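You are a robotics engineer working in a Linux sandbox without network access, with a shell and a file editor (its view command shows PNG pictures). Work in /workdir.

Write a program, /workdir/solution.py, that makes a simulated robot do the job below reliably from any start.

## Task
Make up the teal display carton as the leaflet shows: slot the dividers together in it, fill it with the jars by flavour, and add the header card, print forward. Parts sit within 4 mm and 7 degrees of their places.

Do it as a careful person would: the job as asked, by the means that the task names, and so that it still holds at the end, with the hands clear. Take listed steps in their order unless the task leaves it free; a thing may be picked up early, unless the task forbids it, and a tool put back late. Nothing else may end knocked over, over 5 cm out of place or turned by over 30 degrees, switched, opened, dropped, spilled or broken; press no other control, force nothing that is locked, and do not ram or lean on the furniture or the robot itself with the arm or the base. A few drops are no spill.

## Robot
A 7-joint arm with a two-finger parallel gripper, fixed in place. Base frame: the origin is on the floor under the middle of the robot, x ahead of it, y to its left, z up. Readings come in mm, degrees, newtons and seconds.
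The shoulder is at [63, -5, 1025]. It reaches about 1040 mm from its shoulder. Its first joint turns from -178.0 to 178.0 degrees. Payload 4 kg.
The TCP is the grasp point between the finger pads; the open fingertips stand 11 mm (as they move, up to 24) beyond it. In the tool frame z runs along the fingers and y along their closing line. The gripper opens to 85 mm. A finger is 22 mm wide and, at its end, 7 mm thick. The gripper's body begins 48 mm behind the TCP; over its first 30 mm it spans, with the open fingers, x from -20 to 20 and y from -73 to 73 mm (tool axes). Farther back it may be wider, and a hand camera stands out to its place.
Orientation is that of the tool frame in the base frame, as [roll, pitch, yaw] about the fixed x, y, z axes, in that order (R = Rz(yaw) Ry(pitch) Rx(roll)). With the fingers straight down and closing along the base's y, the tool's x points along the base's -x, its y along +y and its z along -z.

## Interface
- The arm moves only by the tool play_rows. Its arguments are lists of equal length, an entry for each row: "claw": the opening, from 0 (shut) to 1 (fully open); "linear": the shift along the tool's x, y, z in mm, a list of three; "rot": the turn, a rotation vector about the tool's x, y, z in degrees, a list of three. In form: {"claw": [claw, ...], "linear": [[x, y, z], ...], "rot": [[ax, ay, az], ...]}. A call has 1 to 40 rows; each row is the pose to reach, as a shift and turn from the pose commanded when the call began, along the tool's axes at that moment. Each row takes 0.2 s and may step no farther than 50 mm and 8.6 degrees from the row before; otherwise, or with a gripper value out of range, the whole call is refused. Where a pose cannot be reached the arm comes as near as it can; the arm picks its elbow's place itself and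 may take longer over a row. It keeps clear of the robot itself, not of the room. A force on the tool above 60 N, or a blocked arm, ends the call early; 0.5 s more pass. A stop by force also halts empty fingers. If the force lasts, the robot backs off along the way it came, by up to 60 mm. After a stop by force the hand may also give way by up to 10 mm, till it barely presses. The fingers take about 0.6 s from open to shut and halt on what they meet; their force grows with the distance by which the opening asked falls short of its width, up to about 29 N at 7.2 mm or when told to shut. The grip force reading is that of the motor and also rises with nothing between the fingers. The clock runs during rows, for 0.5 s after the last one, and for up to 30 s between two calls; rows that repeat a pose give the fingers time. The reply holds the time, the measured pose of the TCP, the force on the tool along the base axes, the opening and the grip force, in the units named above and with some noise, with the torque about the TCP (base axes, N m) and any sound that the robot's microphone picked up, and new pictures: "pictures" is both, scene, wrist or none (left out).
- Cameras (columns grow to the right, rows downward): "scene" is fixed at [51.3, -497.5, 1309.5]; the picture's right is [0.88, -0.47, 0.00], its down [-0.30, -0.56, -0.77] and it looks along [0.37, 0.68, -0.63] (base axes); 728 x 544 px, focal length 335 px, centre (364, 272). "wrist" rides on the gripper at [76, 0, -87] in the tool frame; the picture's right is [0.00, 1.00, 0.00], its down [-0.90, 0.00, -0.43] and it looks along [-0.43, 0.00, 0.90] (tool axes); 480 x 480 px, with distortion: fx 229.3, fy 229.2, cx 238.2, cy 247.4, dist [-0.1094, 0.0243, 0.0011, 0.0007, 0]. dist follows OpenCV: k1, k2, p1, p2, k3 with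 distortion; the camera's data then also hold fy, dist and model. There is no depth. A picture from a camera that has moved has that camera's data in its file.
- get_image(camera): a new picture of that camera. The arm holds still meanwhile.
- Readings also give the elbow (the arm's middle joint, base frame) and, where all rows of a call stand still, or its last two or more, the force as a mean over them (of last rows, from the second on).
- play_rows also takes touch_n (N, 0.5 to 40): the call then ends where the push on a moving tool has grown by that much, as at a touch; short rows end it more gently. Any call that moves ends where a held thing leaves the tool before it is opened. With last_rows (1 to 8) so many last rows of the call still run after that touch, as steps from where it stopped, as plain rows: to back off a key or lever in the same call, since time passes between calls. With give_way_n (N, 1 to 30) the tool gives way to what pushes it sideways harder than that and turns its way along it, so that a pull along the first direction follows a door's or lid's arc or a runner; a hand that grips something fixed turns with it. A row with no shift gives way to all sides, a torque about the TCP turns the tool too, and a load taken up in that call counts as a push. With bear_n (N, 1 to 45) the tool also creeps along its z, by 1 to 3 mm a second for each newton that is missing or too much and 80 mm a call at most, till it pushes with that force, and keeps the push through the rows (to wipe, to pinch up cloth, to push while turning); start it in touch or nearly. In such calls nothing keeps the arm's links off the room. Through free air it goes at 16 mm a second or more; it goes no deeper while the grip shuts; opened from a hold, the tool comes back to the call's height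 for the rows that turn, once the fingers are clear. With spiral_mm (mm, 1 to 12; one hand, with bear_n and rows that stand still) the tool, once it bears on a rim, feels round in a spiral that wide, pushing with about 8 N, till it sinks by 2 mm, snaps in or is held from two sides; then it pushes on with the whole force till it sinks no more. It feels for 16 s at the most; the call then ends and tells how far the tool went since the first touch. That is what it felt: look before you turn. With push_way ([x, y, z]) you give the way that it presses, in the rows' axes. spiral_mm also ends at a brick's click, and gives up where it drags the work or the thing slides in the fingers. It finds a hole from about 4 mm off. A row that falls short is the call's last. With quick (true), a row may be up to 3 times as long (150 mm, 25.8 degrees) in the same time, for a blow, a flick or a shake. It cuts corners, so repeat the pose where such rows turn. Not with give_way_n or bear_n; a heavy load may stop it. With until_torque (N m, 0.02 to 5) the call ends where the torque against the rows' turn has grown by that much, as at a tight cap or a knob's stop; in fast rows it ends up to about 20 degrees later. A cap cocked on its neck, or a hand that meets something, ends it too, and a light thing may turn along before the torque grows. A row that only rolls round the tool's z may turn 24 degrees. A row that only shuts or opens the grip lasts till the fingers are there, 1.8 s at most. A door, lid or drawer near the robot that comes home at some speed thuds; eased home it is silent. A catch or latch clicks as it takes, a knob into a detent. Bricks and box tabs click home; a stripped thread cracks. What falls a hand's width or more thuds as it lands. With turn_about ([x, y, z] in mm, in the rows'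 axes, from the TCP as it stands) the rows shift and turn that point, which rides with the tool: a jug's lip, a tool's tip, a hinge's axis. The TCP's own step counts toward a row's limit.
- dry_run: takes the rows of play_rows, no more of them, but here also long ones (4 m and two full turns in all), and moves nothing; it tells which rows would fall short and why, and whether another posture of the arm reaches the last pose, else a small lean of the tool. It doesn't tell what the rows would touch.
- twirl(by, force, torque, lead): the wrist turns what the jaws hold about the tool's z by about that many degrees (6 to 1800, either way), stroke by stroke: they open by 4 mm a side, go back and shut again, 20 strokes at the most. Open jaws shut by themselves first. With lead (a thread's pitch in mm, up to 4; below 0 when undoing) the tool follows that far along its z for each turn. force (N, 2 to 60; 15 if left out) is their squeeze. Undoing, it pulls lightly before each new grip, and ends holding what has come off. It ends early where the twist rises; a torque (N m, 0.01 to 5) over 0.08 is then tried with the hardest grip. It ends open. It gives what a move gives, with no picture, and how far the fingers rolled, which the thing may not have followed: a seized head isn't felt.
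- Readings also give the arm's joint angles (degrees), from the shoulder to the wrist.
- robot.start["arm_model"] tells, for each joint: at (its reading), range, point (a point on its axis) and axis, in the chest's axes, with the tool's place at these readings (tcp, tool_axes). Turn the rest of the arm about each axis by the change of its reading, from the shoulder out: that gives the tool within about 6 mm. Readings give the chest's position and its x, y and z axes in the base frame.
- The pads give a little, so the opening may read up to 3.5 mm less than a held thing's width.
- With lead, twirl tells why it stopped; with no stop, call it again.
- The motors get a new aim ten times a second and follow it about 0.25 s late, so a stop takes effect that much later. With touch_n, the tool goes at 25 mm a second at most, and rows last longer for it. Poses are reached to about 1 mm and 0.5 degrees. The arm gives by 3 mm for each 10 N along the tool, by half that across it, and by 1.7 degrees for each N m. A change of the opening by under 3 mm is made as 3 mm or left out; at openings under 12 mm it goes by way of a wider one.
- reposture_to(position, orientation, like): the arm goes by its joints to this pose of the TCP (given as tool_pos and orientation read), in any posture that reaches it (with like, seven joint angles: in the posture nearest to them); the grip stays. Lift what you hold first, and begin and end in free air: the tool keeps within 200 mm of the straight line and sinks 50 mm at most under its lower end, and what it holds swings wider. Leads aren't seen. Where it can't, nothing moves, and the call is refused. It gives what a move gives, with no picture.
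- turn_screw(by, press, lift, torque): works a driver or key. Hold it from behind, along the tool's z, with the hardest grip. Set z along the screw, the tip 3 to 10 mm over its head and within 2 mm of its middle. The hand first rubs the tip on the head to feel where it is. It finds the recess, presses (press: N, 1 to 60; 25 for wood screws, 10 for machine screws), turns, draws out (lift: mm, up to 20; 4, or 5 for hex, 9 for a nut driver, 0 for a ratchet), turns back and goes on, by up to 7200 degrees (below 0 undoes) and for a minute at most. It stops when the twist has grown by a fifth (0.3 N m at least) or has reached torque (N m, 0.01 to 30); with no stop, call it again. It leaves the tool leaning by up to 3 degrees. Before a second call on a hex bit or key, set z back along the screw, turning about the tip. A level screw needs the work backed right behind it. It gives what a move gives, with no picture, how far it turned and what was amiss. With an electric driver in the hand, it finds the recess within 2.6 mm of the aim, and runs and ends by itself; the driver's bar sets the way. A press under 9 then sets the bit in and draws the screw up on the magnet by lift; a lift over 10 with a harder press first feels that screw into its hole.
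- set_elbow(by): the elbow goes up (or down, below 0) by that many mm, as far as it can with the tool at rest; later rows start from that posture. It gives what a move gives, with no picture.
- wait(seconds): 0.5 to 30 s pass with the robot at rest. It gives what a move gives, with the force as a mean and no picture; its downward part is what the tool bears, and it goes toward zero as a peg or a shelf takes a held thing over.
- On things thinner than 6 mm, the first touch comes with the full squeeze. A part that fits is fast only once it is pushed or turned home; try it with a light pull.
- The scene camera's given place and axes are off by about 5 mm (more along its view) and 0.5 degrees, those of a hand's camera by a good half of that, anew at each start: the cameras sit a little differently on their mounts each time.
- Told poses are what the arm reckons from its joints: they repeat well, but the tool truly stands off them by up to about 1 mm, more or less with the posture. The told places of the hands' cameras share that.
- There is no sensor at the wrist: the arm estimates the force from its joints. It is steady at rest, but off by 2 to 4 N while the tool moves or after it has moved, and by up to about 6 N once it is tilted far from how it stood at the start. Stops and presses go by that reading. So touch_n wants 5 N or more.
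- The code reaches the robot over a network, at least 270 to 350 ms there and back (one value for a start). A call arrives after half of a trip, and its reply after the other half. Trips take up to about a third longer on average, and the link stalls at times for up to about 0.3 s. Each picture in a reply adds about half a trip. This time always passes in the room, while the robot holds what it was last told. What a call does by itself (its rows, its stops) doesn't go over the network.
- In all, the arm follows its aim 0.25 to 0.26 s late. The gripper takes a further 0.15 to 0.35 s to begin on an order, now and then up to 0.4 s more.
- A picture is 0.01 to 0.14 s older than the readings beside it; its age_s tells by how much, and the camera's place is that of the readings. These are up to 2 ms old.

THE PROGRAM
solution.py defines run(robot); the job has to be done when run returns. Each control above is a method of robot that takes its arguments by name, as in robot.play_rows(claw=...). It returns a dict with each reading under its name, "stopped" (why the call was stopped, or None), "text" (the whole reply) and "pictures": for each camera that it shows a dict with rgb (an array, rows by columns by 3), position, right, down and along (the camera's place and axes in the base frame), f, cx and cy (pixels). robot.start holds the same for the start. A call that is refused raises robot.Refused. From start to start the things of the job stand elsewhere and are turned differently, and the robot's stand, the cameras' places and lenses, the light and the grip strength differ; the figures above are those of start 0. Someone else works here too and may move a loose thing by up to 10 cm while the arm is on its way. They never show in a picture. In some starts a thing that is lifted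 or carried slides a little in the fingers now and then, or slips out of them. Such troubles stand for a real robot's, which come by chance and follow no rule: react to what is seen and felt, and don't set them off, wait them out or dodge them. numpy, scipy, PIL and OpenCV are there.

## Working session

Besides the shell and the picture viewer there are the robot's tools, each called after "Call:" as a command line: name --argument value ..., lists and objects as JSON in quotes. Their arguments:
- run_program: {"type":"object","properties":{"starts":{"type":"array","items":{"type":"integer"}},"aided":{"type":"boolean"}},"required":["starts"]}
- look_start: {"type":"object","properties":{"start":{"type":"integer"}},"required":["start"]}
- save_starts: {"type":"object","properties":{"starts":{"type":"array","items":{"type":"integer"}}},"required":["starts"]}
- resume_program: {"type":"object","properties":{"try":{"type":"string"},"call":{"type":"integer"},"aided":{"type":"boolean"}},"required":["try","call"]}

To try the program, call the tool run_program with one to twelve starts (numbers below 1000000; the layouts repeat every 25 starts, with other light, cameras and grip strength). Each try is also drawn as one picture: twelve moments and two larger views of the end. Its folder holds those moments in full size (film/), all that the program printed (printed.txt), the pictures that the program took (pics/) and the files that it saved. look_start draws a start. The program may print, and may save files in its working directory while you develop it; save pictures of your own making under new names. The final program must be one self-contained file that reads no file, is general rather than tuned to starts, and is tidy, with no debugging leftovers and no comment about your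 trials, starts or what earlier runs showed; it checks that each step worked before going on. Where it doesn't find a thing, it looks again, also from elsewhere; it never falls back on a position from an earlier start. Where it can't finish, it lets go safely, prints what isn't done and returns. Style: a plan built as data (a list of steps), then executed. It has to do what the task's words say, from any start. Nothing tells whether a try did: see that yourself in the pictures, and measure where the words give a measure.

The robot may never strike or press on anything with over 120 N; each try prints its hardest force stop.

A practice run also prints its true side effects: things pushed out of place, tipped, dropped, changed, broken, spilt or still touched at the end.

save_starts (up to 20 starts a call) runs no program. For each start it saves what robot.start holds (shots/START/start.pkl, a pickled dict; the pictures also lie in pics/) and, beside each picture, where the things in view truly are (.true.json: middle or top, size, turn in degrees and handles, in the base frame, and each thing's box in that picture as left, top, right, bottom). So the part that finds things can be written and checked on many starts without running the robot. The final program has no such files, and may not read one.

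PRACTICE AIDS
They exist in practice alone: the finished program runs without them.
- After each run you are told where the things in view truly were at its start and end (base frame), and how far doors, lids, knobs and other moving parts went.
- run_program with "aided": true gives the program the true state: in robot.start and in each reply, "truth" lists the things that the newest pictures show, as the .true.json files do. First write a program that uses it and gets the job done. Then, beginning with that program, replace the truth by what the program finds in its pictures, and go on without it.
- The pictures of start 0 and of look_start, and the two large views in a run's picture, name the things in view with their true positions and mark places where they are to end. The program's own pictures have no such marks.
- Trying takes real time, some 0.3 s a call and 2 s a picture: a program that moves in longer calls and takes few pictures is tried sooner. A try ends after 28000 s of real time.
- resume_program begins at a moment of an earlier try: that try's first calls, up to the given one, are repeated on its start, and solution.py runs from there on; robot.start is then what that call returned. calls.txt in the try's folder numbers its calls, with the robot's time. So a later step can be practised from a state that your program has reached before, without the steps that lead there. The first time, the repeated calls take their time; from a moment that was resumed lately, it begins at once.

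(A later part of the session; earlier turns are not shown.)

Call:
run_program --starts '[18,5,318,202,404,614,620,207]' --aided true

```text
start 18: the program ran to its end; ended at 845 s after 193 calls; force stops 0; side effects: none; picture: runs/042_start18/film.png
truly, at the start (base frame, mm): display carton middle [634.0, -240.0, 767.0], turned -147.0 degrees; brown divider strip middle [743.0, 46.0, 771.0], turned -149.0 degrees; white divider strip middle [786.0, -24.0, 771.0], turned -149.0 degrees; brown divider strip middle [765.0, 11.0, 771.0], turned -149.0 degrees; white divider strip middle [807.0, -59.0, 771.0], turned -149.0 degrees; header card middle [828.0, -92.0, 821.0], turned -149.0 degrees; orange trial jar middle [721.0, 159.0, 782.0], turned -55.0 degrees; orange trial jar middle [512.0, -63.0, 782.0], turned -56.0 degrees; orange trial jar middle [461.0, -291.0, 782.0], turned 153.0 degrees; lemon trial jar middle [565.0, -1.0, 782.0], turned -62.0 degrees; lemon trial jar middle [357.0, -261.0, 782.0], turned -43.0 degrees; lemon trial jar middle [492.0, -380.0, 782.0], turned -39.0 degrees; guava trial jar middle [639.0, 46.0, 782.0], turned 28.0 degrees; guava trial jar middle [448.0, -119.0, 782.0], turned 9.0 degrees; guava trial jar middle [414.0, -219.0, 782.0], turned -49.0 degrees; slotted block middle [787.0, -26.0, 751.0], turned -149.0 degrees
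truly, at the end (base frame, mm): display carton middle [650.0, -237.0, 767.0], turned -146.0 degrees; brown divider strip middle [663.0, -258.0, 769.0], turned -146.0 degrees; white divider strip middle [671.0, -218.0, 769.0], turned 124.0 degrees; brown divider strip middle [631.0, -210.0, 769.0], turned -146.0 degrees; white divider strip middle [623.0, -250.0, 769.0], turned 124.0 degrees; header card middle [697.0, -309.0, 819.0], turned -146.0 degrees; orange trial jar middle [726.0, -251.0, 786.0], turned -84.0 degrees; orange trial jar middle [664.0, -155.0, 786.0], turned -114.0 degrees; orange trial jar middle [695.0, -203.0, 786.0], turned -156.0 degrees; lemon trial jar middle [647.0, -234.0, 786.0], turned -103.0 degrees; lemon trial jar middle [616.0, -187.0, 786.0], turned 56.0 degrees; lemon trial jar middle [679.0, -282.0, 786.0], turned -3.0 degrees; guava trial jar middle [632.0, -313.0, 786.0], turned 28.0 degrees; guava trial jar middle [568.0, -218.0, 786.0], turned 78.0 degrees; guava trial jar middle [601.0, -268.0, 786.0], turned -91.0 degrees; drink mix display leaflet middle [895.0, -341.0, 873.0], turned -128.0 degrees
Could not put the guava jar in the back row: the guava jar is not where it was
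The display is made up.

start 5: the program ran to its end; ended at 891 s after 209 calls; force stops 0; side effects: none; picture: runs/042_start5/film.png
truly, at the start (base frame, mm): display carton middle [623.0, 327.0, 767.0], turned -44.0 degrees; brown divider strip middle [413.0, 461.0, 771.0], turned -39.0 degrees; white divider strip middle [465.0, 524.0, 771.0], turned -39.0 degrees; brown divider strip middle [439.0, 492.0, 771.0], turned -39.0 degrees; white divider strip middle [491.0, 556.0, 771.0], turned -39.0 degrees; header card middle [516.0, 586.0, 821.0], turned -39.0 degrees; orange trial jar middle [329.0, 604.0, 782.0], turned -29.0 degrees; orange trial jar middle [491.0, 220.0, 782.0], turned 22.0 degrees; orange trial jar middle [774.0, 232.0, 782.0], turned -145.0 degrees; lemon trial jar middle [425.0, 284.0, 782.0], turned 51.0 degrees; lemon trial jar middle [652.0, 159.0, 782.0], turned 45.0 degrees; lemon trial jar middle [840.0, 285.0, 782.0], turned 47.0 degrees; guava trial jar middle [344.0, 338.0, 782.0], turned 149.0 degrees; guava trial jar middle [562.0, 180.0, 782.0], turned 33.0 degrees; guava trial jar middle [626.0, 71.0, 782.0], turned -140.0 degrees; wing nut middle [205.0, 658.0, 749.0], turned -25.0 degrees
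truly, at the end (base frame, mm): display carton middle [622.0, 325.0, 767.0], turned -47.0 degrees; brown divider strip middle [640.0, 343.0, 769.0], turned 133.0 degrees; white divider strip middle [600.0, 344.0, 769.0], turned -136.0 degrees; brown divider strip middle [599.0, 303.0, 769.0], turned 133.0 degrees; white divider strip middle [639.0, 302.0, 769.0], turned -136.0 degrees; header card middle [685.0, 383.0, 819.0], turned -47.0 degrees; orange trial jar middle [623.0, 403.0, 786.0], turned -63.0 degrees; orange trial jar middle [580.0, 365.0, 786.0], turned -15.0 degrees; orange trial jar middle [539.0, 325.0, 786.0], turned -107.0 degrees; lemon trial jar middle [622.0, 324.0, 786.0], turned 160.0 degrees; lemon trial jar middle [663.0, 361.0, 786.0], turned -4.0 degrees; lemon trial jar middle [578.0, 284.0, 786.0], turned 115.0 degrees; guava trial jar middle [617.0, 242.0, 786.0], turned -122.0 degrees; guava trial jar middle [659.0, 282.0, 786.0], turned 122.0 degrees; guava trial jar middle [702.0, 320.0, 786.0], turned -159.0 degrees; slotted block middle [437.0, 497.0, 751.0], turned -59.0 degrees
The display is made up.

start 318: the program ran to its end; ended at 307 s after 76 calls; force stops 0; side effects: none; picture: runs/042_start318/film.png
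truly, at the start (base frame, mm): display carton middle [634.0, -240.0, 767.0], turned -147.0 degrees; brown divider strip middle [743.0, 46.0, 771.0], turned -149.0 degrees; white divider strip middle [786.0, -24.0, 771.0], turned -149.0 degrees; brown divider strip middle [765.0, 11.0, 771.0], turned -149.0 degrees; white divider strip middle [807.0, -59.0, 771.0], turned -149.0 degrees; header card middle [828.0, -92.0, 821.0], turned -149.0 degrees; orange trial jar middle [721.0, 159.0, 782.0], turned -55.0 degrees; orange trial jar middle [512.0, -63.0, 782.0], turned -56.0 degrees; orange trial jar middle [461.0, -291.0, 782.0], turned 153.0 degrees; lemon trial jar middle [565.0, -1.0, 782.0], turned -62.0 degrees; lemon trial jar middle [357.0, -261.0, 782.0], turned -43.0 degrees; lemon trial jar middle [492.0, -380.0, 782.0], turned -39.0 degrees; guava trial jar middle [639.0, 46.0, 782.0], turned 28.0 degrees; guava trial jar middle [448.0, -119.0, 782.0], turned 9.0 degrees; guava trial jar middle [414.0, -219.0, 782.0], turned -49.0 degrees; slotted block middle [787.0, -26.0, 751.0], turned -149.0 degrees
truly, at the end (base frame, mm): display carton middle [634.0, -240.0, 767.0], turned -147.0 degrees; brown divider strip middle [742.0, 47.0, 763.0], turned -141.0 degrees; white divider strip middle [786.0, -24.0, 771.0], turned -149.0 degrees; brown divider strip middle [765.0, 11.0, 771.0], turned -149.0 degrees; white divider strip middle [807.0, -59.0, 771.0], turned -149.0 degrees; header card middle [828.0, -92.0, 821.0], turned -149.0 degrees; orange trial jar middle [721.0, 159.0, 782.0], turned -55.0 degrees; orange trial jar middle [512.0, -63.0, 782.0], turned -56.0 degrees; orange trial jar middle [461.0, -291.0, 782.0], turned 153.0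 degrees; lemon trial jar middle [565.0, -1.0, 782.0], turned -62.0 degrees; lemon trial jar middle [357.0, -261.0, 782.0], turned -43.0 degrees; lemon trial jar middle [492.0, -380.0, 782.0], turned -39.0 degrees; guava trial jar middle [639.0, 46.0, 782.0], turned 28.0 degrees; guava trial jar middle [448.0, -119.0, 782.0], turned 9.0 degrees; guava trial jar middle [414.0, -219.0, 782.0], turned -49.0 degrees; slotted block middle [787.0, -26.0, 751.0], turned -149.0 degrees
Could not slot in the back brown divider: the brown card has slipped out of the fingers
Could not slot in the back brown divider: the brown card has fallen where it cannot be picked up
Could not slot in the back brown divider: the brown card has fallen where it cannot be picked up
Could not slot in the back brown divider: the brown card has fallen where it cannot be picked up
Could not slot in the back brown divider: the brown card has fallen where it cannot be picked up
Could not slot in the back brown divider: the brown card has fallen where it cannot be picked up
Could not slot in the back brown divider: the brown card has fallen where it cannot be picked up
Could not slot in the back brown divider: the brown card has fallen where it cannot be picked up
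Could not slot in the back brown divider: the brown card has fallen where it cannot be picked up
Not done: slot in the back brown divider; slot in the front brown divider; bring the header within reach; slot in the left white divider; set the header aside to make room for the hand; slot in the right white divider; put the orange jar in the back row; put the lemon jar in the back row; put the guava jar in the back row; put the orange jar in the middle row; put the lemon jar in the middle row; put the guava jar in the middle row; put the orange jar in the front row; put the lemon jar in the front row; put the guava jar in the front row; check the jars; bring the header's slot within reach; add the header card, print forward; put the carton back; check the display

start 202: the program ran to its end; ended at 1029 s after 240 calls; force stops 0; side effects: none; picture: runs/042_start202/film.png
truly, at the start (base frame, mm): display carton middle [565.0, -240.0, 767.0], turned -131.0 degrees; brown divider strip middle [745.0, -4.0, 771.0], turned -158.0 degrees; white divider strip middle [775.0, -80.0, 771.0], turned -158.0 degrees; brown divider strip middle [760.0, -42.0, 771.0], turned -158.0 degrees; white divider strip middle [790.0, -119.0, 771.0], turned -158.0 degrees; header card middle [805.0, -155.0, 821.0], turned -158.0 degrees; orange trial jar middle [711.0, 93.0, 782.0], turned -47.0 degrees; orange trial jar middle [461.0, -86.0, 782.0], turned -54.0 degrees; orange trial jar middle [366.0, -365.0, 782.0], turned 70.0 degrees; lemon trial jar middle [529.0, -32.0, 782.0], turned -37.0 degrees; lemon trial jar middle [364.0, -248.0, 782.0], turned 112.0 degrees; lemon trial jar middle [497.0, -418.0, 782.0], turned 70.0 degrees; guava trial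 jar middle [581.0, 48.0, 782.0], turned -119.0 degrees; guava trial jar middle [334.0, -160.0, 782.0], turned 84.0 degrees; guava trial jar middle [271.0, -225.0, 782.0], turned 115.0 degrees
truly, at the end (base frame, mm): display carton middle [580.0, -240.0, 767.0], turned -130.0 degrees; brown divider strip middle [599.0, -255.0, 769.0], turned -130.0 degrees; white divider strip middle [595.0, -216.0, 769.0], turned 140.0 degrees; brown divider strip middle [555.0, -219.0, 769.0], turned -130.0 degrees; white divider strip middle [558.0, -259.0, 769.0], turned 140.0 degrees; header card middle [644.0, -296.0, 819.0], turned -130.0 degrees; orange trial jar middle [657.0, -231.0, 786.0], turned -75.0 degrees; orange trial jar middle [570.0, -157.0, 786.0], turned -121.0 degrees; orange trial jar middle [614.0, -195.0, 786.0], turned 143.0 degrees; lemon trial jar middle [577.0, -238.0, 786.0], turned -72.0 degrees; lemon trial jar middle [534.0, -202.0, 786.0], turned 87.0 degrees; lemon trial jar middle [620.0, -275.0, 786.0], turned 123.0 degrees; guava trial jar middle [584.0, -319.0, 786.0], turned -120.0 degrees; guava trial jar middle [540.0, -281.0, 786.0], turned 12.0 degrees; guava trial jar middle [497.0, -245.0, 786.0], turned 81.0 degrees; drink mix display leaflet middle [760.0, -430.0, 873.0], turned -137.0 degrees
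Could not put the guava jar in the back row: the guava jar has slipped out of the fingers
Could not put the guava jar in the back row: the guava jar has slipped out of the fingers
Could not put the guava jar in the middle row: the guava jar is not where it was
Could not put the guava jar in the middle row: the guava jar has slipped out of the fingers
The display is made up.

start 404: the program ran to its end; ended at 941 s after 213 calls; force stops 0; side effects: none; picture: runs/042_start404/film.png
truly, at the start (base frame, mm): display carton middle [613.0, -155.0, 767.0], turned 137.0 degrees; brown divider strip middle [732.0, 22.0, 771.0], turned -129.0 degrees; white divider strip middle [796.0, -29.0, 771.0], turned -129.0 degrees; brown divider strip middle [764.0, -4.0, 771.0], turned -129.0 degrees; white divider strip middle [828.0, -55.0, 771.0], turned -129.0 degrees; header card middle [858.0, -79.0, 821.0], turned -129.0 degrees; orange trial jar middle [680.0, 127.0, 782.0], turned 172.0 degrees; orange trial jar middle [502.0, -64.0, 782.0], turned 118.0 degrees; orange trial jar middle [438.0, -302.0, 782.0], turned -36.0 degrees; lemon trial jar middle [534.0, 27.0, 782.0], turned -34.0 degrees; lemon trial jar middle [399.0, -230.0, 782.0], turned 135.0 degrees; lemon trial jar middle [540.0, -383.0, 782.0], turned 117.0 degrees; guava trial jar middle [608.0, 86.0, 782.0], turned -52.0 degrees; guava trial jar middle [398.0, -102.0, 782.0], turned 3.0 degrees; guava trial jar middle [342.0, -177.0, 782.0], turned -93.0 degrees
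truly, at the end (base frame, mm): display carton middle [631.0, -160.0, 767.0], turned 136.0 degrees; brown divider strip middle [614.0, -178.0, 769.0], turned 136.0 degrees; white divider strip middle [654.0, -177.0, 769.0], turned -134.0 degrees; brown divider strip middle [653.0, -136.0, 769.0], turned 136.0 degrees; white divider strip middle [613.0, -138.0, 769.0], turned -133.0 degrees; header card middle [571.0, -222.0, 819.0], turned 136.0 degrees; orange trial jar middle [635.0, -236.0, 786.0], turned -63.0 degrees; orange trial jar middle [716.0, -155.0, 786.0], turned -172.0 degrees; orange trial jar middle [676.0, -194.0, 786.0], turned -28.0 degrees; lemon trial jar middle [635.0, -157.0, 786.0], turned -83.0 degrees; lemon trial jar middle [674.0, -116.0, 786.0], turned 147.0 degrees; lemon trial jar middle [596.0, -197.0, 786.0], turned 135.0 degrees; guava trial jar middle [555.0, -158.0, 786.0], turned -106.0 degrees; guava trial jar middle [594.0, -117.0, 786.0], turned -145.0 degrees; guava trial jar middle [632.0, -76.0, 786.0], turned 128.0 degrees; drink mix display leaflet middle [787.0, -403.0, 873.0], turned -130.0 degrees
Could not put the orange jar in the back row: the orange jar has slipped out of the fingers
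The display is made up.

start 614: the program ran to its end; ended at 842 s after 193 calls; force stops 0; side effects: none; picture: runs/042_start614/film.png
truly, at the start (base frame, mm): display carton middle [618.0, -184.0, 767.0], turned -47.0 degrees; brown divider strip middle [749.0, 38.0, 771.0], turned -150.0 degrees; white divider strip middle [790.0, -33.0, 771.0], turned -150.0 degrees; brown divider strip middle [769.0, 3.0, 771.0], turned -150.0 degrees; white divider strip middle [811.0, -68.0, 771.0], turned -150.0 degrees; header card middle [830.0, -102.0, 821.0], turned -150.0 degrees; orange trial jar middle [682.0, 114.0, 782.0], turned 126.0 degrees; orange trial jar middle [469.0, -30.0, 782.0], turned -37.0 degrees; orange trial jar middle [520.0, -303.0, 782.0], turned -48.0 degrees; lemon trial jar middle [556.0, 3.0, 782.0], turned -46.0 degrees; lemon trial jar middle [387.0, -223.0, 782.0], turned -10.0 degrees; lemon trial jar middle [471.0, -354.0, 782.0], turned 127.0 degrees; guava trial jar middle [625.0, 44.0, 782.0], turned -56.0 degrees; guava trial jar middle [458.0, -121.0, 782.0], turned -45.0 degrees; guava trial jar middle [371.0, -130.0, 782.0], turned 135.0 degrees
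truly, at the end (base frame, mm): display carton middle [629.0, -191.0, 767.0], turned -47.0 degrees; brown divider strip middle [646.0, -175.0, 769.0], turned 133.0 degrees; white divider strip middle [606.0, -173.0, 769.0], turned -137.0 degrees; brown divider strip middle [605.0, -214.0, 769.0], turned 133.0 degrees; white divider strip middle [645.0, -215.0, 769.0], turned -137.0 degrees; header card middle [693.0, -132.0, 819.0], turned -47.0 degrees; orange trial jar middle [628.0, -114.0, 786.0], turned 107.0 degrees; orange trial jar middle [545.0, -191.0, 786.0], turned 15.0 degrees; orange trial jar middle [588.0, -152.0, 786.0], turned -12.0 degrees; lemon trial jar middle [626.0, -194.0, 786.0], turned -88.0 degrees; lemon trial jar middle [584.0, -234.0, 786.0], turned -42.0 degrees; lemon trial jar middle [667.0, -156.0, 786.0], turned 110.0 degrees; guava trial jar middle [707.0, -196.0, 786.0], turned -73.0 degrees; guava trial jar middle [666.0, -236.0, 786.0], turned 33.0 degrees; guava trial jar middle [622.0, -276.0, 786.0], turned 70.0 degrees; drink mix display leaflet middle [796.0, -426.0, 873.0], turned -138.0 degrees
Could not put the orange jar in the front row: the orange jar is not where it was
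The display is made up.

start 620: the program ran to its end; ended at 458 s after 98 calls; force stops 0; side effects: none; picture: runs/042_start620/film.png
truly, at the start (base frame, mm): display carton middle [623.0, -149.0, 767.0], turned -150.0 degrees; brown divider strip middle [757.0, 101.0, 771.0], turned -155.0 degrees; white divider strip middle [792.0, 27.0, 771.0], turned -155.0 degrees; brown divider strip middle [774.0, 64.0, 771.0], turned -155.0 degrees; white divider strip middle [809.0, -10.0, 771.0], turned -155.0 degrees; header card middle [826.0, -46.0, 821.0], turned -155.0 degrees; orange trial jar middle [702.0, 211.0, 782.0], turned -137.0 degrees; orange trial jar middle [518.0, -3.0, 782.0], turned -85.0 degrees; orange trial jar middle [494.0, -261.0, 782.0], turned -21.0 degrees; lemon trial jar middle [585.0, 72.0, 782.0], turned -48.0 degrees; lemon trial jar middle [432.0, -196.0, 782.0], turned -74.0 degrees; lemon trial jar middle [563.0, -321.0, 782.0], turned -77.0 degrees; guava trial jar middle [652.0, 115.0, 782.0], turned -27.0 degrees; guava trial jar middle [451.0, -57.0, 782.0], turned 62.0 degrees; guava trial jar middle [366.0, -137.0, 782.0], turned 86.0 degrees
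truly, at the end (base frame, mm): display carton middle [626.0, -126.0, 767.0], turned -159.0 degrees; brown divider strip middle [634.0, -177.0, 772.0], turned -157.0 degrees; white divider strip middle [792.0, 27.0, 771.0], turned -155.0 degrees; brown divider strip middle [774.0, 64.0, 771.0], turned -155.0 degrees; white divider strip middle [809.0, -10.0, 771.0], turned -155.0 degrees; header card middle [826.0, -46.0, 821.0], turned -155.0 degrees; orange trial jar middle [702.0, 211.0, 782.0], turned -137.0 degrees; orange trial jar middle [518.0, -3.0, 782.0], turned -85.0 degrees; orange trial jar middle [494.0, -261.0, 782.0], turned -21.0 degrees; lemon trial jar middle [585.0, 72.0, 782.0], turned -48.0 degrees; lemon trial jar middle [432.0, -196.0, 782.0], turned -74.0 degrees; lemon trial jar middle [563.0, -321.0, 782.0], turned -77.0 degrees; guava trial jar middle [650.0, 175.0, 782.0], turned -27.0 degrees; guava trial jar middle [451.0, -57.0, 782.0], turned 62.0 degrees; guava trial jar middle [366.0, -137.0, 782.0], turned 86.0 degrees; drink mix display leaflet middle [797.0, -318.0, 873.0], turned -136.0 degrees
Could not slot in the back brown divider: the brown card stands askew in the carton
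Could not slot in the back brown divider: the brown card has fallen where it cannot be picked up
Could not slot in the back brown divider: the brown card has fallen where it cannot be picked up
Could not slot in the back brown divider: the brown card has fallen where it cannot be picked up
Could not slot in the back brown divider: the brown card has fallen where it cannot be picked up
Could not slot in the back brown divider: the brown card has fallen where it cannot be picked up
Could not slot in the back brown divider: the brown card has fallen where it cannot be picked up
Could not slot in the back brown divider: the brown card has fallen where it cannot be picked up
Could not slot in the back brown divider: the brown card has fallen where it cannot be picked up
Not done: slot in the back brown divider; slot in the front brown divider; bring the header within reach; slot in the left white divider; set the header aside to make room for the hand; slot in the right white divider; put the orange jar in the back row; put the lemon jar in the back row; put the guava jar in the back row; put the orange jar in the middle row; put the lemon jar in the middle row; put the guava jar in the middle row; put the orange jar in the front row; put the lemon jar in the front row; put the guava jar in the front row; check the jars; bring the header's slot within reach; add the header card, print forward; put the carton back; check the display

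start 207: the program ran to its end; ended at 586 s after 139 calls; force stops 0; side effects: none; picture: runs/042_start207/film.png
truly, at the start (base frame, mm): display carton middle [716.0, -69.0, 767.0], turned 179.0 degrees; brown divider strip middle [619.0, 152.0, 771.0], turned -91.0 degrees; white divider strip middle [701.0, 151.0, 771.0], turned -91.0 degrees; brown divider strip middle [660.0, 152.0, 771.0], turned -91.0 degrees; white divider strip middle [742.0, 151.0, 771.0], turned -91.0 degrees; header card middle [781.0, 150.0, 821.0], turned -91.0 degrees; orange trial jar middle [592.0, 331.0, 782.0], turned 126.0 degrees; orange trial jar middle [505.0, -43.0, 782.0], turned 93.0 degrees; orange trial jar middle [630.0, -210.0, 782.0], turned 15.0 degrees; lemon trial jar middle [507.0, 45.0, 782.0], turned -23.0 degrees; lemon trial jar middle [527.0, -241.0, 782.0], turned 102.0 degrees; lemon trial jar middle [760.0, -222.0, 782.0], turned 10.0 degrees; guava trial jar middle [549.0, 161.0, 782.0], turned 13.0 degrees; guava trial jar middle [452.0, -116.0, 782.0], turned 105.0 degrees; guava trial jar middle [443.0, -208.0, 782.0], turned 176.0 degrees
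truly, at the end (base frame, mm): display carton middle [753.0, -69.0, 767.0], turned 174.0 degrees; brown divider strip middle [751.0, -94.0, 769.0], turned 174.0 degrees; white divider strip middle [686.0, 152.0, 771.0], turned -104.0 degrees; brown divider strip middle [756.0, -37.0, 769.0], turned 174.0 degrees; white divider strip middle [726.0, 143.0, 771.0], turned -103.0 degrees; header card middle [762.0, 135.0, 821.0], turned -103.0 degrees; orange trial jar middle [592.0, 331.0, 782.0], turned 126.0 degrees; orange trial jar middle [505.0, -43.0, 782.0], turned 93.0 degrees; orange trial jar middle [630.0, -210.0, 782.0], turned 15.0 degrees; lemon trial jar middle [507.0, 45.0, 782.0], turned -23.0 degrees; lemon trial jar middle [527.0, -241.0, 782.0], turned 102.0 degrees; lemon trial jar middle [760.0, -222.0, 782.0], turned 10.0 degrees; guava trial jar middle [549.0, 161.0, 782.0], turned 13.0 degrees; guava trial jar middle [452.0, -116.0, 782.0], turned 105.0 degrees; guava trial jar middle [443.0, -208.0, 782.0], turned 176.0 degrees; slotted block middle [689.0, 152.0, 751.0], turned -103.0 degrees
Could not slot in the front brown divider: the brown card did not go in
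Could not slot in the front brown divider: the brown card did not go in
Could not slot in the left white divider: the white card is out of reach
Could not slot in the left white divider: the white card is out of reach
Could not slot in the left white divider: the white card is out of reach
Could not slot in the left white divider: the white card is out of reach
Could not slot in the left white divider: the white card is out of reach
Could not slot in the left white divider: the white card is out of reach
Could not slot in the left white divider: the white card is out of reach
Could not slot in the left white divider: the white card is out of reach
Could not slot in the left white divider: the white card is out of reach
Not done: slot in the left white divider; set the header aside to make room for the hand; slot in the right white divider; put the orange jar in the back row; put the lemon jar in the back row; put the guava jar in the back row; put the orange jar in the middle row; put the lemon jar in the middle row; put the guava jar in the middle row; put the orange jar in the front row; put the lemon jar in the front row; put the guava jar in the front row; check the jars; bring the header's slot within reach; add the header card, print forward; put the carton back; check the display
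```

```bash
cd /workdir && ls && ls runs 2>/dev/null | tail -20; wc -l src/*; cat build.py
```

```text
build.py
dev
pics
runs
shots
solution.py
src
src_v1
src_v2
src_v3
src_v4
src_v5
src_v6
src_v7
start0
039_start8
039_start9
040_start3
040_start4
040_start6
040_start8
040_start9
041_start10
041_start12
041_start13
041_start21
041_start6
042_start18
042_start202
042_start207
042_start318
042_start404
042_start5
042_start614
042_start620
   121 src/a_geometry.py
   148 src/b_things.py
   564 src/c_vision.py
   188 src/d_arm.py
   176 src/e_planning.py
   275 src/f_looking.py
   488 src/g_packing.py
    78 src/z_debug.py
  2038 total
import glob,sys,re
final='final' in sys.argv
src=''.join(open(f).read() for f in sorted(glob.glob('/workdir/src/[a-y]_*.py')))
if final: src=''.join(l for l in src.splitlines(True) if not l.rstrip().endswith('#dbg'))
else:
    src+=open('/workdir/src/z_debug.py').read()
    src+="DROP = dict(slide={}, first=0.25, lose=0.4, seed=0, jar=0, card=0, most=6, rows=lambda n: (3, n - 4))\n"+''.join(f'DROP.update({a})\n' for a in sys.argv[1:])
compile(src,'solution.py','exec')
open('/workdir/solution.py','w').write(src.rstrip()+'\n'); print(len(src.splitlines()),'lines')
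```

```bash
cd /workdir && cat src/g_packing.py
```

```text
# ------------------------------------------------------------------ packing

@dataclass
class Slot:
    """How a card is fed into a slot, one corner after the other."""
    depth: float
    span: float     # between the two corners
    sway: float     # each corner sways sideways so far as it advances, until it catches
    entry: tuple    # the first corner advances between two places, given as (along, height, skew of the card),
    push: float     # and is then pushed so far against its end of the slot, to make room for the second
    snag: float     # a corner that is pushed up with this force has stayed on the rim
    rest: tuple     # a place beside the slot that bears the whole card,
    probe: float    # which is felt for so far below where it should be met

    def frame(self, along, first, second):
        """The card's frame from the slot's mouth, with each corner given as (across, height)."""
        (across, height), (yaw, cant) = np.add(first, second) / 2, np.degrees(np.subtract(second, first) / self.span)
        return pose((along, across, height), yaw, cant)

    def swaying(self, start, end, swings):
        count = 8 * swings + 1 if self.sway else 5
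        return list(zip(self.sway * np.sin(np.arange(count) * np.pi / 4), np.linspace(start, end, count)))

    def first_corner(self):
        (lead, height, skew), end = self.entry
        path = ([(0, (lead, z, skew)) for z in np.arange(6, height, -3)] + self.swaying(*self.entry, 8)
                + [(0, place) for place in np.linspace(end, (-self.push, -6, 0), 8)])
        return [self.frame(x, (y, z), (y + aside, z + 11)) for y, (x, z, aside) in path]

    def second_corner(self, along):
        """It sinks slowly, for a corner that presses on the rim drags the light carton along as it sways."""
        sinking = self.swaying((along, 3), (along - self.push / 5, -2.7), 22)
        return ([self.frame(x, (0, -6), (y, z)) for y, (x, z) in sinking]
                + [self.frame(along, (0, z), (0, z)) for z in (-6, -7.5, -9)])


SLOTS = {"brown": Slot(ENTRY, 174, 1.7, ((8.5, -7, 22), (-2, -7, 22)), 5, 3.3, (0, -4.5, 0), 10),
         "white": Slot(ENTRY, 164, 0.0, ((4, 2.5, 0), (4, -5, 0)), 3, 3.3, (9, 8, 0), 10),
         "header": Slot(ENTRY, 160, 3.2, ((6, 2.5, 0), (6, -3.5, 0)), 3, 5.0, (0, -4, 0), 10)}
BLOCK_SLOT = Slot(BLOCK[2] - BLOCK_FLOOR, BLOCK[0], 3.2, ((0, 2.5, 0), (0, -3.5, 0)), 0, 6.0, (0, 9, 0), 2 * SWING)
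CORNER_RESTS = [pose(yaw=yaw) @ pose((0, y, CARTON[2])) for yaw in range(45, 360, 90) for y in (-70, 70)]
ATTEMPTS = 9


class Packer(Scout):
    """Carries out the steps of the plan."""

    def __init__(self, robot):
        super().__init__(robot)
        self.taken = None           # the part that was picked up and is not yet set down, as it stood before
        self.jams = 0               # how often it has failed to go in
        self.block_drawn = False

    # Gripping and letting go.

    def rise(self, height, look=False):
        self.arm.move(self.arm.within_reach(raised(self.arm.aim, height)), step=10, look=look)
        self.check_hold()

    def height_over(self, hand):
        return origin(self.arm.hand)[2] - origin(hand)[2]

    def grasp(self, hand, part):
        """Comes down on a part from above and shuts the fingers on it."""
        arm, width, opening = self.arm, part.size[1], self.arm.claw
        if not arm.lower(hand):
            self.rise(50)
            raise Setback(f"the fingers met something on their way to the {part.name}")
        arm.grip(0.0)
        dbg('grasp', part.name, arm.opening)  #dbg
        if not max(width - 5, 1.0) < arm.opening < width + 2.5:
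            self.let_go(opening)
            raise Setback(f"the fingers did not shut on the {part.name}")

    def let_go(self, opening, look=False):
        self.arm.grip(opening)
        self.held = None
        self.rise(90 if look else 50, look)

    def leave_packed(self, goal, opening):
        """Lets go of a part in the carton and makes sure that it is in its place."""
        self.let_go(opening, look=True)
        self.bench.contents.append(goal)
        if not self.shown_packed(goal) and self.not_packed([goal]):
            self.bench.contents.remove(goal)
            raise Setback(f"the {goal.name} is not in its place")
        self.taken = None

    def put_back(self):
        """Sets the held part down in the block or on the table."""
        arm, bench, part = self.arm, self.bench, self.taken
        if part.kind in CARDS:
            self.stow_card(SPARE_SLOTS if part.kind == "header" else bench.empty_slots())
            return
        hand = part.seat @ inverse(self.held.seat)
        self.travel(raised(hand, JAR[2] + HOVER))
        arm.lower(raised(hand, -5), force=6)
        self.check_hold()
        self.let_go(JAR_OPENING)
        (bench.jars if part.seat[2, 2] > 0.99 else bench.strays).append(part)
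        self.taken = None

    # Cards.

    def card_view(self, card, turns, slants):
        """A view of the upper part of a card, given as a solid."""
        self.arm.claw = CARD_OPENING
        return self.inspect(apply(card.frame, Z * (card.size[2] - 15)), yaw_of(card.frame) + np.array(turns), slants, 230)

    def grasp_card(self, card, holder, seats, solids):
        """Measures a card in the block and grips it in a way that also suits one of the seats of a holder."""
        arm, bench = self.arm, self.bench
        side = self.card_view(card.solid(bench.block), (90, 120, 60), (22, 14))
        self.sight_block([side], card)
        grip = card_placing(arm, holder, seats, card_grips(arm, bench, card, bench.block), solids)
        if grip.hand is None:
            raise Setback(f"the {card.name} is out of reach")
        above = card.size[2] + 38 - origin(grip.hand)[2]
        self.sight_block([side, self.travel(raised(bench.block @ card.seat @ grip.hand, above), look=True)], card)
        self.grasp(bench.block @ card.seat @ grip.hand, card)
        return grip

    def pick_card(self, kind, holder, seats):
        """Draws a card out of the block."""
        arm, bench, card = self.arm, self.bench, self.bench.card(kind)
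        grip = self.grasp_card(card, holder, seats, bench.solids(card))
        hand = inverse(bench.block @ card.seat) @ arm.hand
        self.held = Part(kind, inverse(pose(origin(hand) * (1, 0, 1), angles(grip.hand)[0], angles(hand)[1])))
        self.taken, self.jams = card, 0
        bench.stock.remove(card)
        straight = bench.block @ upright(card.seat) @ grip.hand
        arm.play(arm.line(arm.aim, straight, 4) + arm.line(straight, raised(straight, 2 * BLOCK_SLOT.depth), 8))
        self.check_hold()

    def bring_card(self, holder, seats, depth):
        """Carries the held card over the handiest of a holder's seats, which it returns, and takes a picture."""
        lift = depth + HOVER + SAG
        grip = card_placing(self.arm, holder, seats, [Grip(0, inverse(self.held.seat))], self.bench.solids(), lift)
        if grip.hand is None:
            raise Setback(f"the place for the {self.held.name} is out of reach")
        self.travel(raised(holder @ grip.seat @ grip.hand, lift), look=True)
        dbg('HELD', self.held.kind, self.arm.hand @ self.held.seat @ pose(Z * self.held.size[2] / 2))  #dbg
        return grip.seat

    def square_card(self, rest, probe):
        """Presses the held card's edge on a rest, which squares it in the fingers.  Returns how far it has slid up."""
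        hand = rest @ inverse(self.held.seat)
        self.arm.lower(raised(hand, -probe), step=2, force=16 if self.jams else 11)
        self.check_hold()
        slid = self.height_over(hand)
        dbg('squared', slid)  #dbg
        if slid < 6 - probe:
            self.back_out(rest, "sits askew in the fingers")
        self.held.seat = self.held.seat @ pose(-Z * slid)
        self.rise(10, look=True)
        if self.held.kind != "header":
            self.sight_divider()
        return slid

    def measure_divider(self, goal):
        """Finds out afresh how a divider sits in the fingers: by touch across a corner of the carton, then by sight."""
        arm, bench = self.arm, self.bench
        others = replace(bench, carton=None).solids()
        rests = [rest for rest in CORNER_RESTS if clearance(outline(Part(goal.kind, bench.carton @ rest)), others) > 8]
        rest = bench.carton @ self.bring_card(bench.carton, rests, 0)
        for _ in range(4):
            if abs(self.square_card(rest, 2 * SWING)) < 1:
                break
        self.bring_card(bench.carton, seats_of(goal), ENTRY)
        view = self.travel(arm.within_reach(pose(Z * HOVER - 45 * heading(yaw_of(arm.aim))) @ arm.aim), look=True)
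        if self.sight_divider():
            dbg('end', card_shift(view, self.held.solid(arm.hand)))  #dbg
            self.held.seat = self.held.seat @ pose(X * card_shift(view, self.held.solid(arm.hand)))

    def feed(self, seat, slot, frames, unloaded, look=False):
        """Takes the held card through frames at a slot's mouth.  Tells whether it went freely."""
        arm = self.arm
        path = [raised(seat, slot.depth) @ frame @ inverse(self.held.seat) for frame in frames]
        went = arm.play(arm.line(arm.aim, path[0], 3, 1) + path, look, touch_n=11)
        self.check_hold()
        dbg('fed', arm.push - unloaded)  #dbg
        return went and arm.push - unloaded < slot.snag + 0.5 * self.jams

    def slot_in(self, locate, slot):
        """Feeds the held card into a slot.  Tells whether it went home.  locate gives the seat from the latest picture."""
        arm, unloaded = self.arm, self.arm.push
        if self.jams:
            slot = replace(slot, sway=max(slot.sway, 1.7) * (-1) ** self.jams, push=1.5 * slot.push)
        self.square_card(raised(locate(), slot.depth) @ pose(slot.rest), slot.probe)
        seat = locate()
        if self.feed(seat, slot, slot.first_corner(), unloaded, look=True):
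            seat = locate(-max(slot.push - 1.5, 0) * seat[:3, 0])
            along = origin(inverse(seat) @ arm.aim @ self.held.seat)[0]
            dbg('along', along)  #dbg
            if along < 2.2 and self.feed(seat, slot, slot.second_corner(min(along, -slot.push / 5)), unloaded):
                arm.feel(raised(seat @ inverse(self.held.seat), -3.5), force=10)
                self.check_hold()
        dbg('slot_in short', self.held.kind, self.height_over(seat @ inverse(self.held.seat)))  #dbg
        return -1.6 < self.height_over(seat @ inverse(self.held.seat)) < 3

    def back_out(self, rim, trouble):
        """Lifts the held card clear of a rim, however it may hang by now."""
        self.jams += 1
        self.held.seat = self.held.seat @ pose(-Z * SWING)
        self.rise(HOVER - self.height_over(rim @ inverse(self.held.seat)))
        raise Jam(f"the {self.held.name} {trouble}")

    def wedged(self):
        """Whether the carton comes along when the held divider is lifted a little.  If so, it is set down again."""
        self.rise(15, look=True)
        view, carton = self.arm.view, self.bench.carton
        stayed, lifted = fit_carton(view, carton, self.in_the_way()), fit_carton(view, raised(carton, 11), self.in_the_way(), rise=4)
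        dbg('wedged', stayed.share, lifted.share, origin(lifted.frame)[2] - self.bench.table)  #dbg
        if lifted < stayed or origin(lifted.frame)[2] < self.bench.table + 4:
            return False
        self.arm.feel(raised(self.arm.aim, -15))
        return True

    def press_home(self, seat):
        """Lets go of a divider that is wedged in the carton and presses its ends down with shut fingers."""
        arm, bench, proud = self.arm, self.bench, {}
        self.let_go(CARD_OPENING, look=True)
        arm.grip(0.0)
        for along in (-CELL, CELL, -CELL):
            hand = min((bench.carton @ seat @ pose((along, 0, ENTRY), yaw, tilt) @ pose(Z * fingertip(0))
                        for tilt in (0, 15, -15, 30, -30) for yaw in (0, 180)),
                       key=lambda hand: hand_cost(arm, hand, 60, hand_points(0), bench.solids(), -10))
            self.travel(raised(hand, 60))
            arm.lower(raised(hand, -3), force=12)
            proud[along] = self.height_over(hand)
        dbg('proud', *proud.values())  #dbg
        if max(proud.values()) > 3:
            self.rise(60)
            raise Setback(f"the {self.taken.name} stands askew in the carton")

    def add_card(self, goal):
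        """A card that has jammed may have turned in the fingers: a divider is measured, the header is gripped anew."""
        bench, slot = self.bench, SLOTS[goal.kind]
        if self.held and self.jams and goal is HEADER:
            self.put_back()
        elif self.held and self.jams:
            self.measure_divider(goal)
        if not self.held:
            self.pick_card(goal.kind, bench.carton, seats_of(goal))
        seat = self.bring_card(bench.carton, seats_of(goal), ENTRY)
        if not self.slot_in(lambda *pushed: self.sight_carton(*pushed) @ seat, slot):
            if goal is HEADER or not self.wedged():
                self.back_out(raised(bench.carton @ seat, ENTRY), "did not go in")
            self.press_home(seat)
        self.leave_packed(goal, CARD_OPENING)

    def stow_card(self, slots):
        """Stands the held card in one of the block's slots."""
        bench = self.bench
        seat = self.bring_card(bench.block, slots, BLOCK_SLOT.depth)
        if not self.slot_in(lambda *pushed: bench.block @ seat, BLOCK_SLOT):
            self.back_out(raised(bench.block @ seat, BLOCK_SLOT.depth), "did not go in")
        self.let_go(CARD_OPENING)
        self.find_card()

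    def set_header_aside(self):
        """Moves the header to the front of the block: next to it the hand has no room over the last divider."""
        if not self.held:
            if origin(self.bench.card("header").seat)[1] < -BLOCK_PITCH / 2:
                return
            self.pick_card("header", self.bench.block, SPARE_SLOTS)
        self.stow_card(SPARE_SLOTS)

    def draw_block(self):
        """Where the header is out of reach, draws the block a little nearer by the divider in its middle."""
        arm, bench = self.arm, self.bench
        pull, turn = (0, 0) if self.block_drawn else block_draw(arm, bench)
        dbg('block_draw', pull, turn)  #dbg
        if not pull:
            return
        card, path = bench.card("white"), block_path(bench.block, pull, turn)
        grip = self.grasp_card(card, path[-1], [card.seat], [])
        self.block_drawn = True
        arm.play([block @ card.seat @ grip.hand for block in path], touch_n=12)
        block = arm.hand @ inverse(card.seat @ grip.hand)
        bench.block = pose((*origin(block)[:2], bench.table), yaw_of(block))
        self.let_go(CARD_OPENING)

    def seek_card(self, holder, seat, slot, shifts):
        """Looks from the side and from above for a card in its seat or right under where it was held."""
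        kind, held = self.taken.kind, inverse(holder @ seat) @ self.last_held
        under = Part(kind, seat @ pose(origin(held) * (1, 1, 0), wrap(2 * yaw_of(held)) / 2)).solid(holder)
        views = [self.card_view(under, (90, 120, 60, -90, -120, -60), slants) for slants in ((33, 22), (0,))]
        fit = search_card(views, kind, [holder @ seat, under.frame], shifts, slot.span, slot.depth, self.bench.solids())
        dbg('seek_card', fit.share, inverse(holder) @ fit.frame, fit.frame @ pose(Z * under.size[2] / 2))  #dbg
        if fit.share < 0.5:
            raise Setback(f"the {self.taken.name} has fallen where it cannot be picked up")
        return Part(kind, inverse(holder) @ fit.frame)

    def find_card(self, goal=None):
        """Finds a card that has left the fingers.  One that stands askew in the carton is taken up again."""
        bench = self.bench
        if goal and gap(self.last_held, bench.carton)[0] < gap(self.last_held, bench.block)[0]:
            card = self.seek_card(bench.carton, goal.seat, SLOTS[goal.kind], (-9, 0, 9))
            if not card.lies_along(goal.seat):
                self.retake_card(card, goal)
                return
            bench.contents.append(goal)
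        else:
            seat = min(bench.empty_slots(), key=lambda slot: gap(self.last_held, bench.block @ slot)[0])
            card = self.seek_card(bench.block, seat, BLOCK_SLOT, range(-30, 31, 10))
            bench.stock.append(replace(card, seat=seat @ pose(X * card.middle[0])) if card.lies_along(seat) else card)
        self.taken = None

    def retake_card(self, card, goal):
        """Draws a card that stands askew out of the carton."""
        arm, bench = self.arm, self.bench
        grip = card_placing(arm, bench.carton, seats_of(goal), card_grips(arm, bench, card, bench.carton), bench.solids())
        if grip.hand is None:
            raise Setback(f"the {card.name} is out of reach")
        hand = bench.carton @ card.seat @ grip.hand
        self.travel(arm.within_reach(raised(hand, 80)))
        self.grasp(hand, card)
        self.held = Part(card.kind, inverse(grip.hand))
        self.jams += 1
        self.rise(ENTRY + HOVER)

    # Jars.

    def grasp_jar(self, jar, hand, opening, holder=np.eye(4)):
        """Measures a standing jar from close by and grips it.  Returns its frame."""
        self.arm.claw = JAR_OPENING
        above, top = raised(holder @ jar.seat @ hand @ pose(-15 * X), 55), apply(holder @ jar.seat, Z * JAR[2])
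        shift = self.lid_shift(self.travel(above, look=True), jar, holder)
        if shift is None:
            shift = self.lid_shift(self.inspect(top, yaw_of(above) + np.array([60, -60]), (8, 20), 220), jar, holder)
            if shift is None:
                raise Setback(f"the {jar.name} is not where it was")
            self.travel(above)
        if opening != JAR_OPENING:
            self.arm.grip(opening)
        self.grasp(pose(shift) @ holder @ jar.seat @ hand, jar)
        return pose(shift) @ holder @ jar.seat

    def pick_jar(self, goal):
        arm, bench = self.arm, self.bench
        for opening in (JAR_OPENING, JAR_RELEASE):
            grips = {jar: jar_grip(arm, bench, jar, goal, opening) for jar in bench.jars if jar.kind == goal.kind}
            jar = min(grips, key=grips.get, default=None)
            if jar and np.isfinite(grips[jar].cost):
                jar.seat = self.grasp_jar(jar, grips[jar].hand, opening)
                self.held, self.taken = Part(jar.kind, inverse(grips[jar].hand)), jar
                bench.jars.remove(jar)
                return
        raise Setback(f"no {goal.name} is within reach")

    def right_jar(self, jar, rooms):
        """Takes a stray jar to a free spot, if the hand finds one of the given amounts of room.  Tells whether it did."""
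        arm, bench = self.arm, self.bench
        self.sight_stray(jar)
        grip = next((grip for room in rooms if (grip := rescue_grip(arm, bench, jar, room)).hand is not None), None)
        dbg('rescue', *([grip.cost, grip.hand, jar.seat @ grip.hand, grip.seat, grip.seat @ grip.hand] if grip else []))  #dbg
        if grip is None:
            return False
        arm.claw = STRAY_OPENING
        self.travel(raised(jar.seat @ grip.hand, JAR[2]))
        self.grasp(jar.seat @ grip.hand, jar)
        self.held, self.taken = Part(jar.kind, inverse(grip.hand)), Part(jar.kind, grip.seat)
        bench.strays.remove(jar)
        self.put_back()
        return True

    def right_jars(self, goal):
        """Rights the stray jars.  One that is hemmed in, and neither needed yet nor in the way, may wait for more room."""
        bench, waiting = self.bench, []
        for _ in range(ATTEMPTS):
            for jar in [jar for jar in bench.strays if jar not in waiting]:
                needed = jar.kind == goal.kind and all(other.kind != goal.kind for other in bench.jars)
                if not self.right_jar(jar, (1, -4, -10) if needed or bench.on_carton(jar) else (1,)):
                    waiting.append(jar)
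        if any(map(bench.on_carton, bench.strays)):
            raise Setback("a jar lies on the carton where it cannot be gripped")

    def add_jar(self, goal):
        arm, bench = self.arm, self.bench
        if not self.held:
            self.right_jars(goal)
            self.pick_jar(goal)
        hold = inverse(self.held.seat)
        hand = goal.seat @ pose(yaw=jar_placing(arm, bench, goal, hold)[1]) @ hold
        self.travel(raised(bench.carton @ hand, JAR[2] + HOVER), look=True)
        dbg('HELD', self.held.kind, self.arm.hand @ self.held.seat @ pose(Z * self.held.size[2] / 2))  #dbg
        arm.lower(raised(self.sight_carton() @ hand, -1.5))
        self.check_hold()
        short = self.height_over(bench.carton @ hand)
        dbg('jar short', short)  #dbg
        if short > HOVER:
            self.rise(JAR[2] + HOVER - short)
            self.put_back()
            raise Jam(f"the {goal.name} did not go in")
        self.leave_packed(goal, JAR_RELEASE)

    # The carton.

    def drag_carton(self, shift):
        """Slides the filled carton over the table by its middle jar."""
        arm, bench = self.arm, self.bench
        jar = min((part for part in bench.contents if part.kind in COLUMNS), key=lambda p: np.linalg.norm(origin(p.seat)))
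        hold = jar_hold(6)
        yaw = best_heading(arm, bench.carton @ jar.seat, hold, np.arange(0, 360, 7.5), JAR_RELEASE, bench.solids(jar), -1)[1]
        self.grasp_jar(jar, pose(yaw=yaw) @ hold, JAR_RELEASE, bench.carton)
        start = arm.hand
        arm.feel(pose(shift + 2 * unit(shift) + Z) @ arm.aim, force=20)
        moved = (origin(arm.hand) - origin(start)) * (1, 1, 0) - 2 * unit(shift)
        arm.move(pose(-2 * unit(shift) - Z) @ arm.aim)
        bench.carton, self.drift = pose(moved) @ bench.carton, self.drift + moved
        self.let_go(JAR_RELEASE)
        self.check_display()

    def draw_carton(self):
        shift = carton_draw(self.arm, self.bench)
        dbg('carton_draw', shift)  #dbg
        if shift.any():
            self.drag_carton(shift)

    def return_carton(self):
        dbg('drift', self.drift)  #dbg
        if np.linalg.norm(self.drift) > 30:
            self.drag_carton(-self.drift)

    # Steps.

    def take_stock(self, goal):
        """Finds out afresh where things are.  A part may have fallen right into its place."""
        bench = self.bench
        if self.held and self.held.kind in CARDS:
            self.relocate_carton(origin(bench.carton))
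            return
        if self.held:
            self.put_back()
        self.withdraw()
        self.survey()
        if self.taken and self.taken.kind in CARDS:
            self.find_card(goal)
            return
        self.taken = None
        for jar in list(bench.strays):
            if goal and gap(jar.seat, bench.carton @ goal.seat)[0] < 10 and not self.not_packed([goal]):
                bench.strays.remove(jar)
                bench.contents.append(goal)

    def do(self, step):
        """Tries a step until it has worked.  Tells whether it has."""
        dbg('=====', step.text)  #dbg
        unsure = False
        for attempt in range(ATTEMPTS):
            self.aside = 25 * np.sin(2.4 * attempt)
            try:
                if unsure and self.bench.block is not None:
                    self.take_stock(step.part)
                if step.part not in self.bench.contents:
                    getattr(self, step.action)(*[step.part] if step.part else [])
                return True
            except (Setback, self.robot.Refused) as setback:
                print(f"Could not {step.text}: {setback}")
                unsure = not isinstance(setback, Jam)
        return False

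    def lay_down(self):
        """Lets go of the held part as low as it can over the freest spot, on the table or in the carton."""
        arm, bench = self.arm, self.bench
        spot = origin(replace(bench, spots=bench.spots + [bench.carton]).free_spots()[0])
        with suppress(Setback):
            self.travel(arm.within_reach(pose(spot + Z * 270, arm.azimuth(spot))))
        arm.lower(raised(arm.aim, bench.table + 30 - origin(arm.aim)[2]), force=6)
        self.let_go(JAR_RELEASE)

    def stand_down(self):
        """Sets down whatever is still held and takes the hand clear."""
        for set_down in (self.put_back, self.put_back, self.lay_down):
            with suppress(Setback, self.robot.Refused):
                if self.held:
                    set_down()
        self.rise(max(self.bench.table + 320 - origin(self.arm.aim)[2], 0))


def run(robot):
    robot = Recorder(robot)  #dbg
    packer = Packer(robot)
    undone = list(itertools.dropwhile(packer.do, PLAN))
    packer.stand_down()
    print("Not done: " + "; ".join(step.text for step in undone) if undone else "The display is made up.")
```

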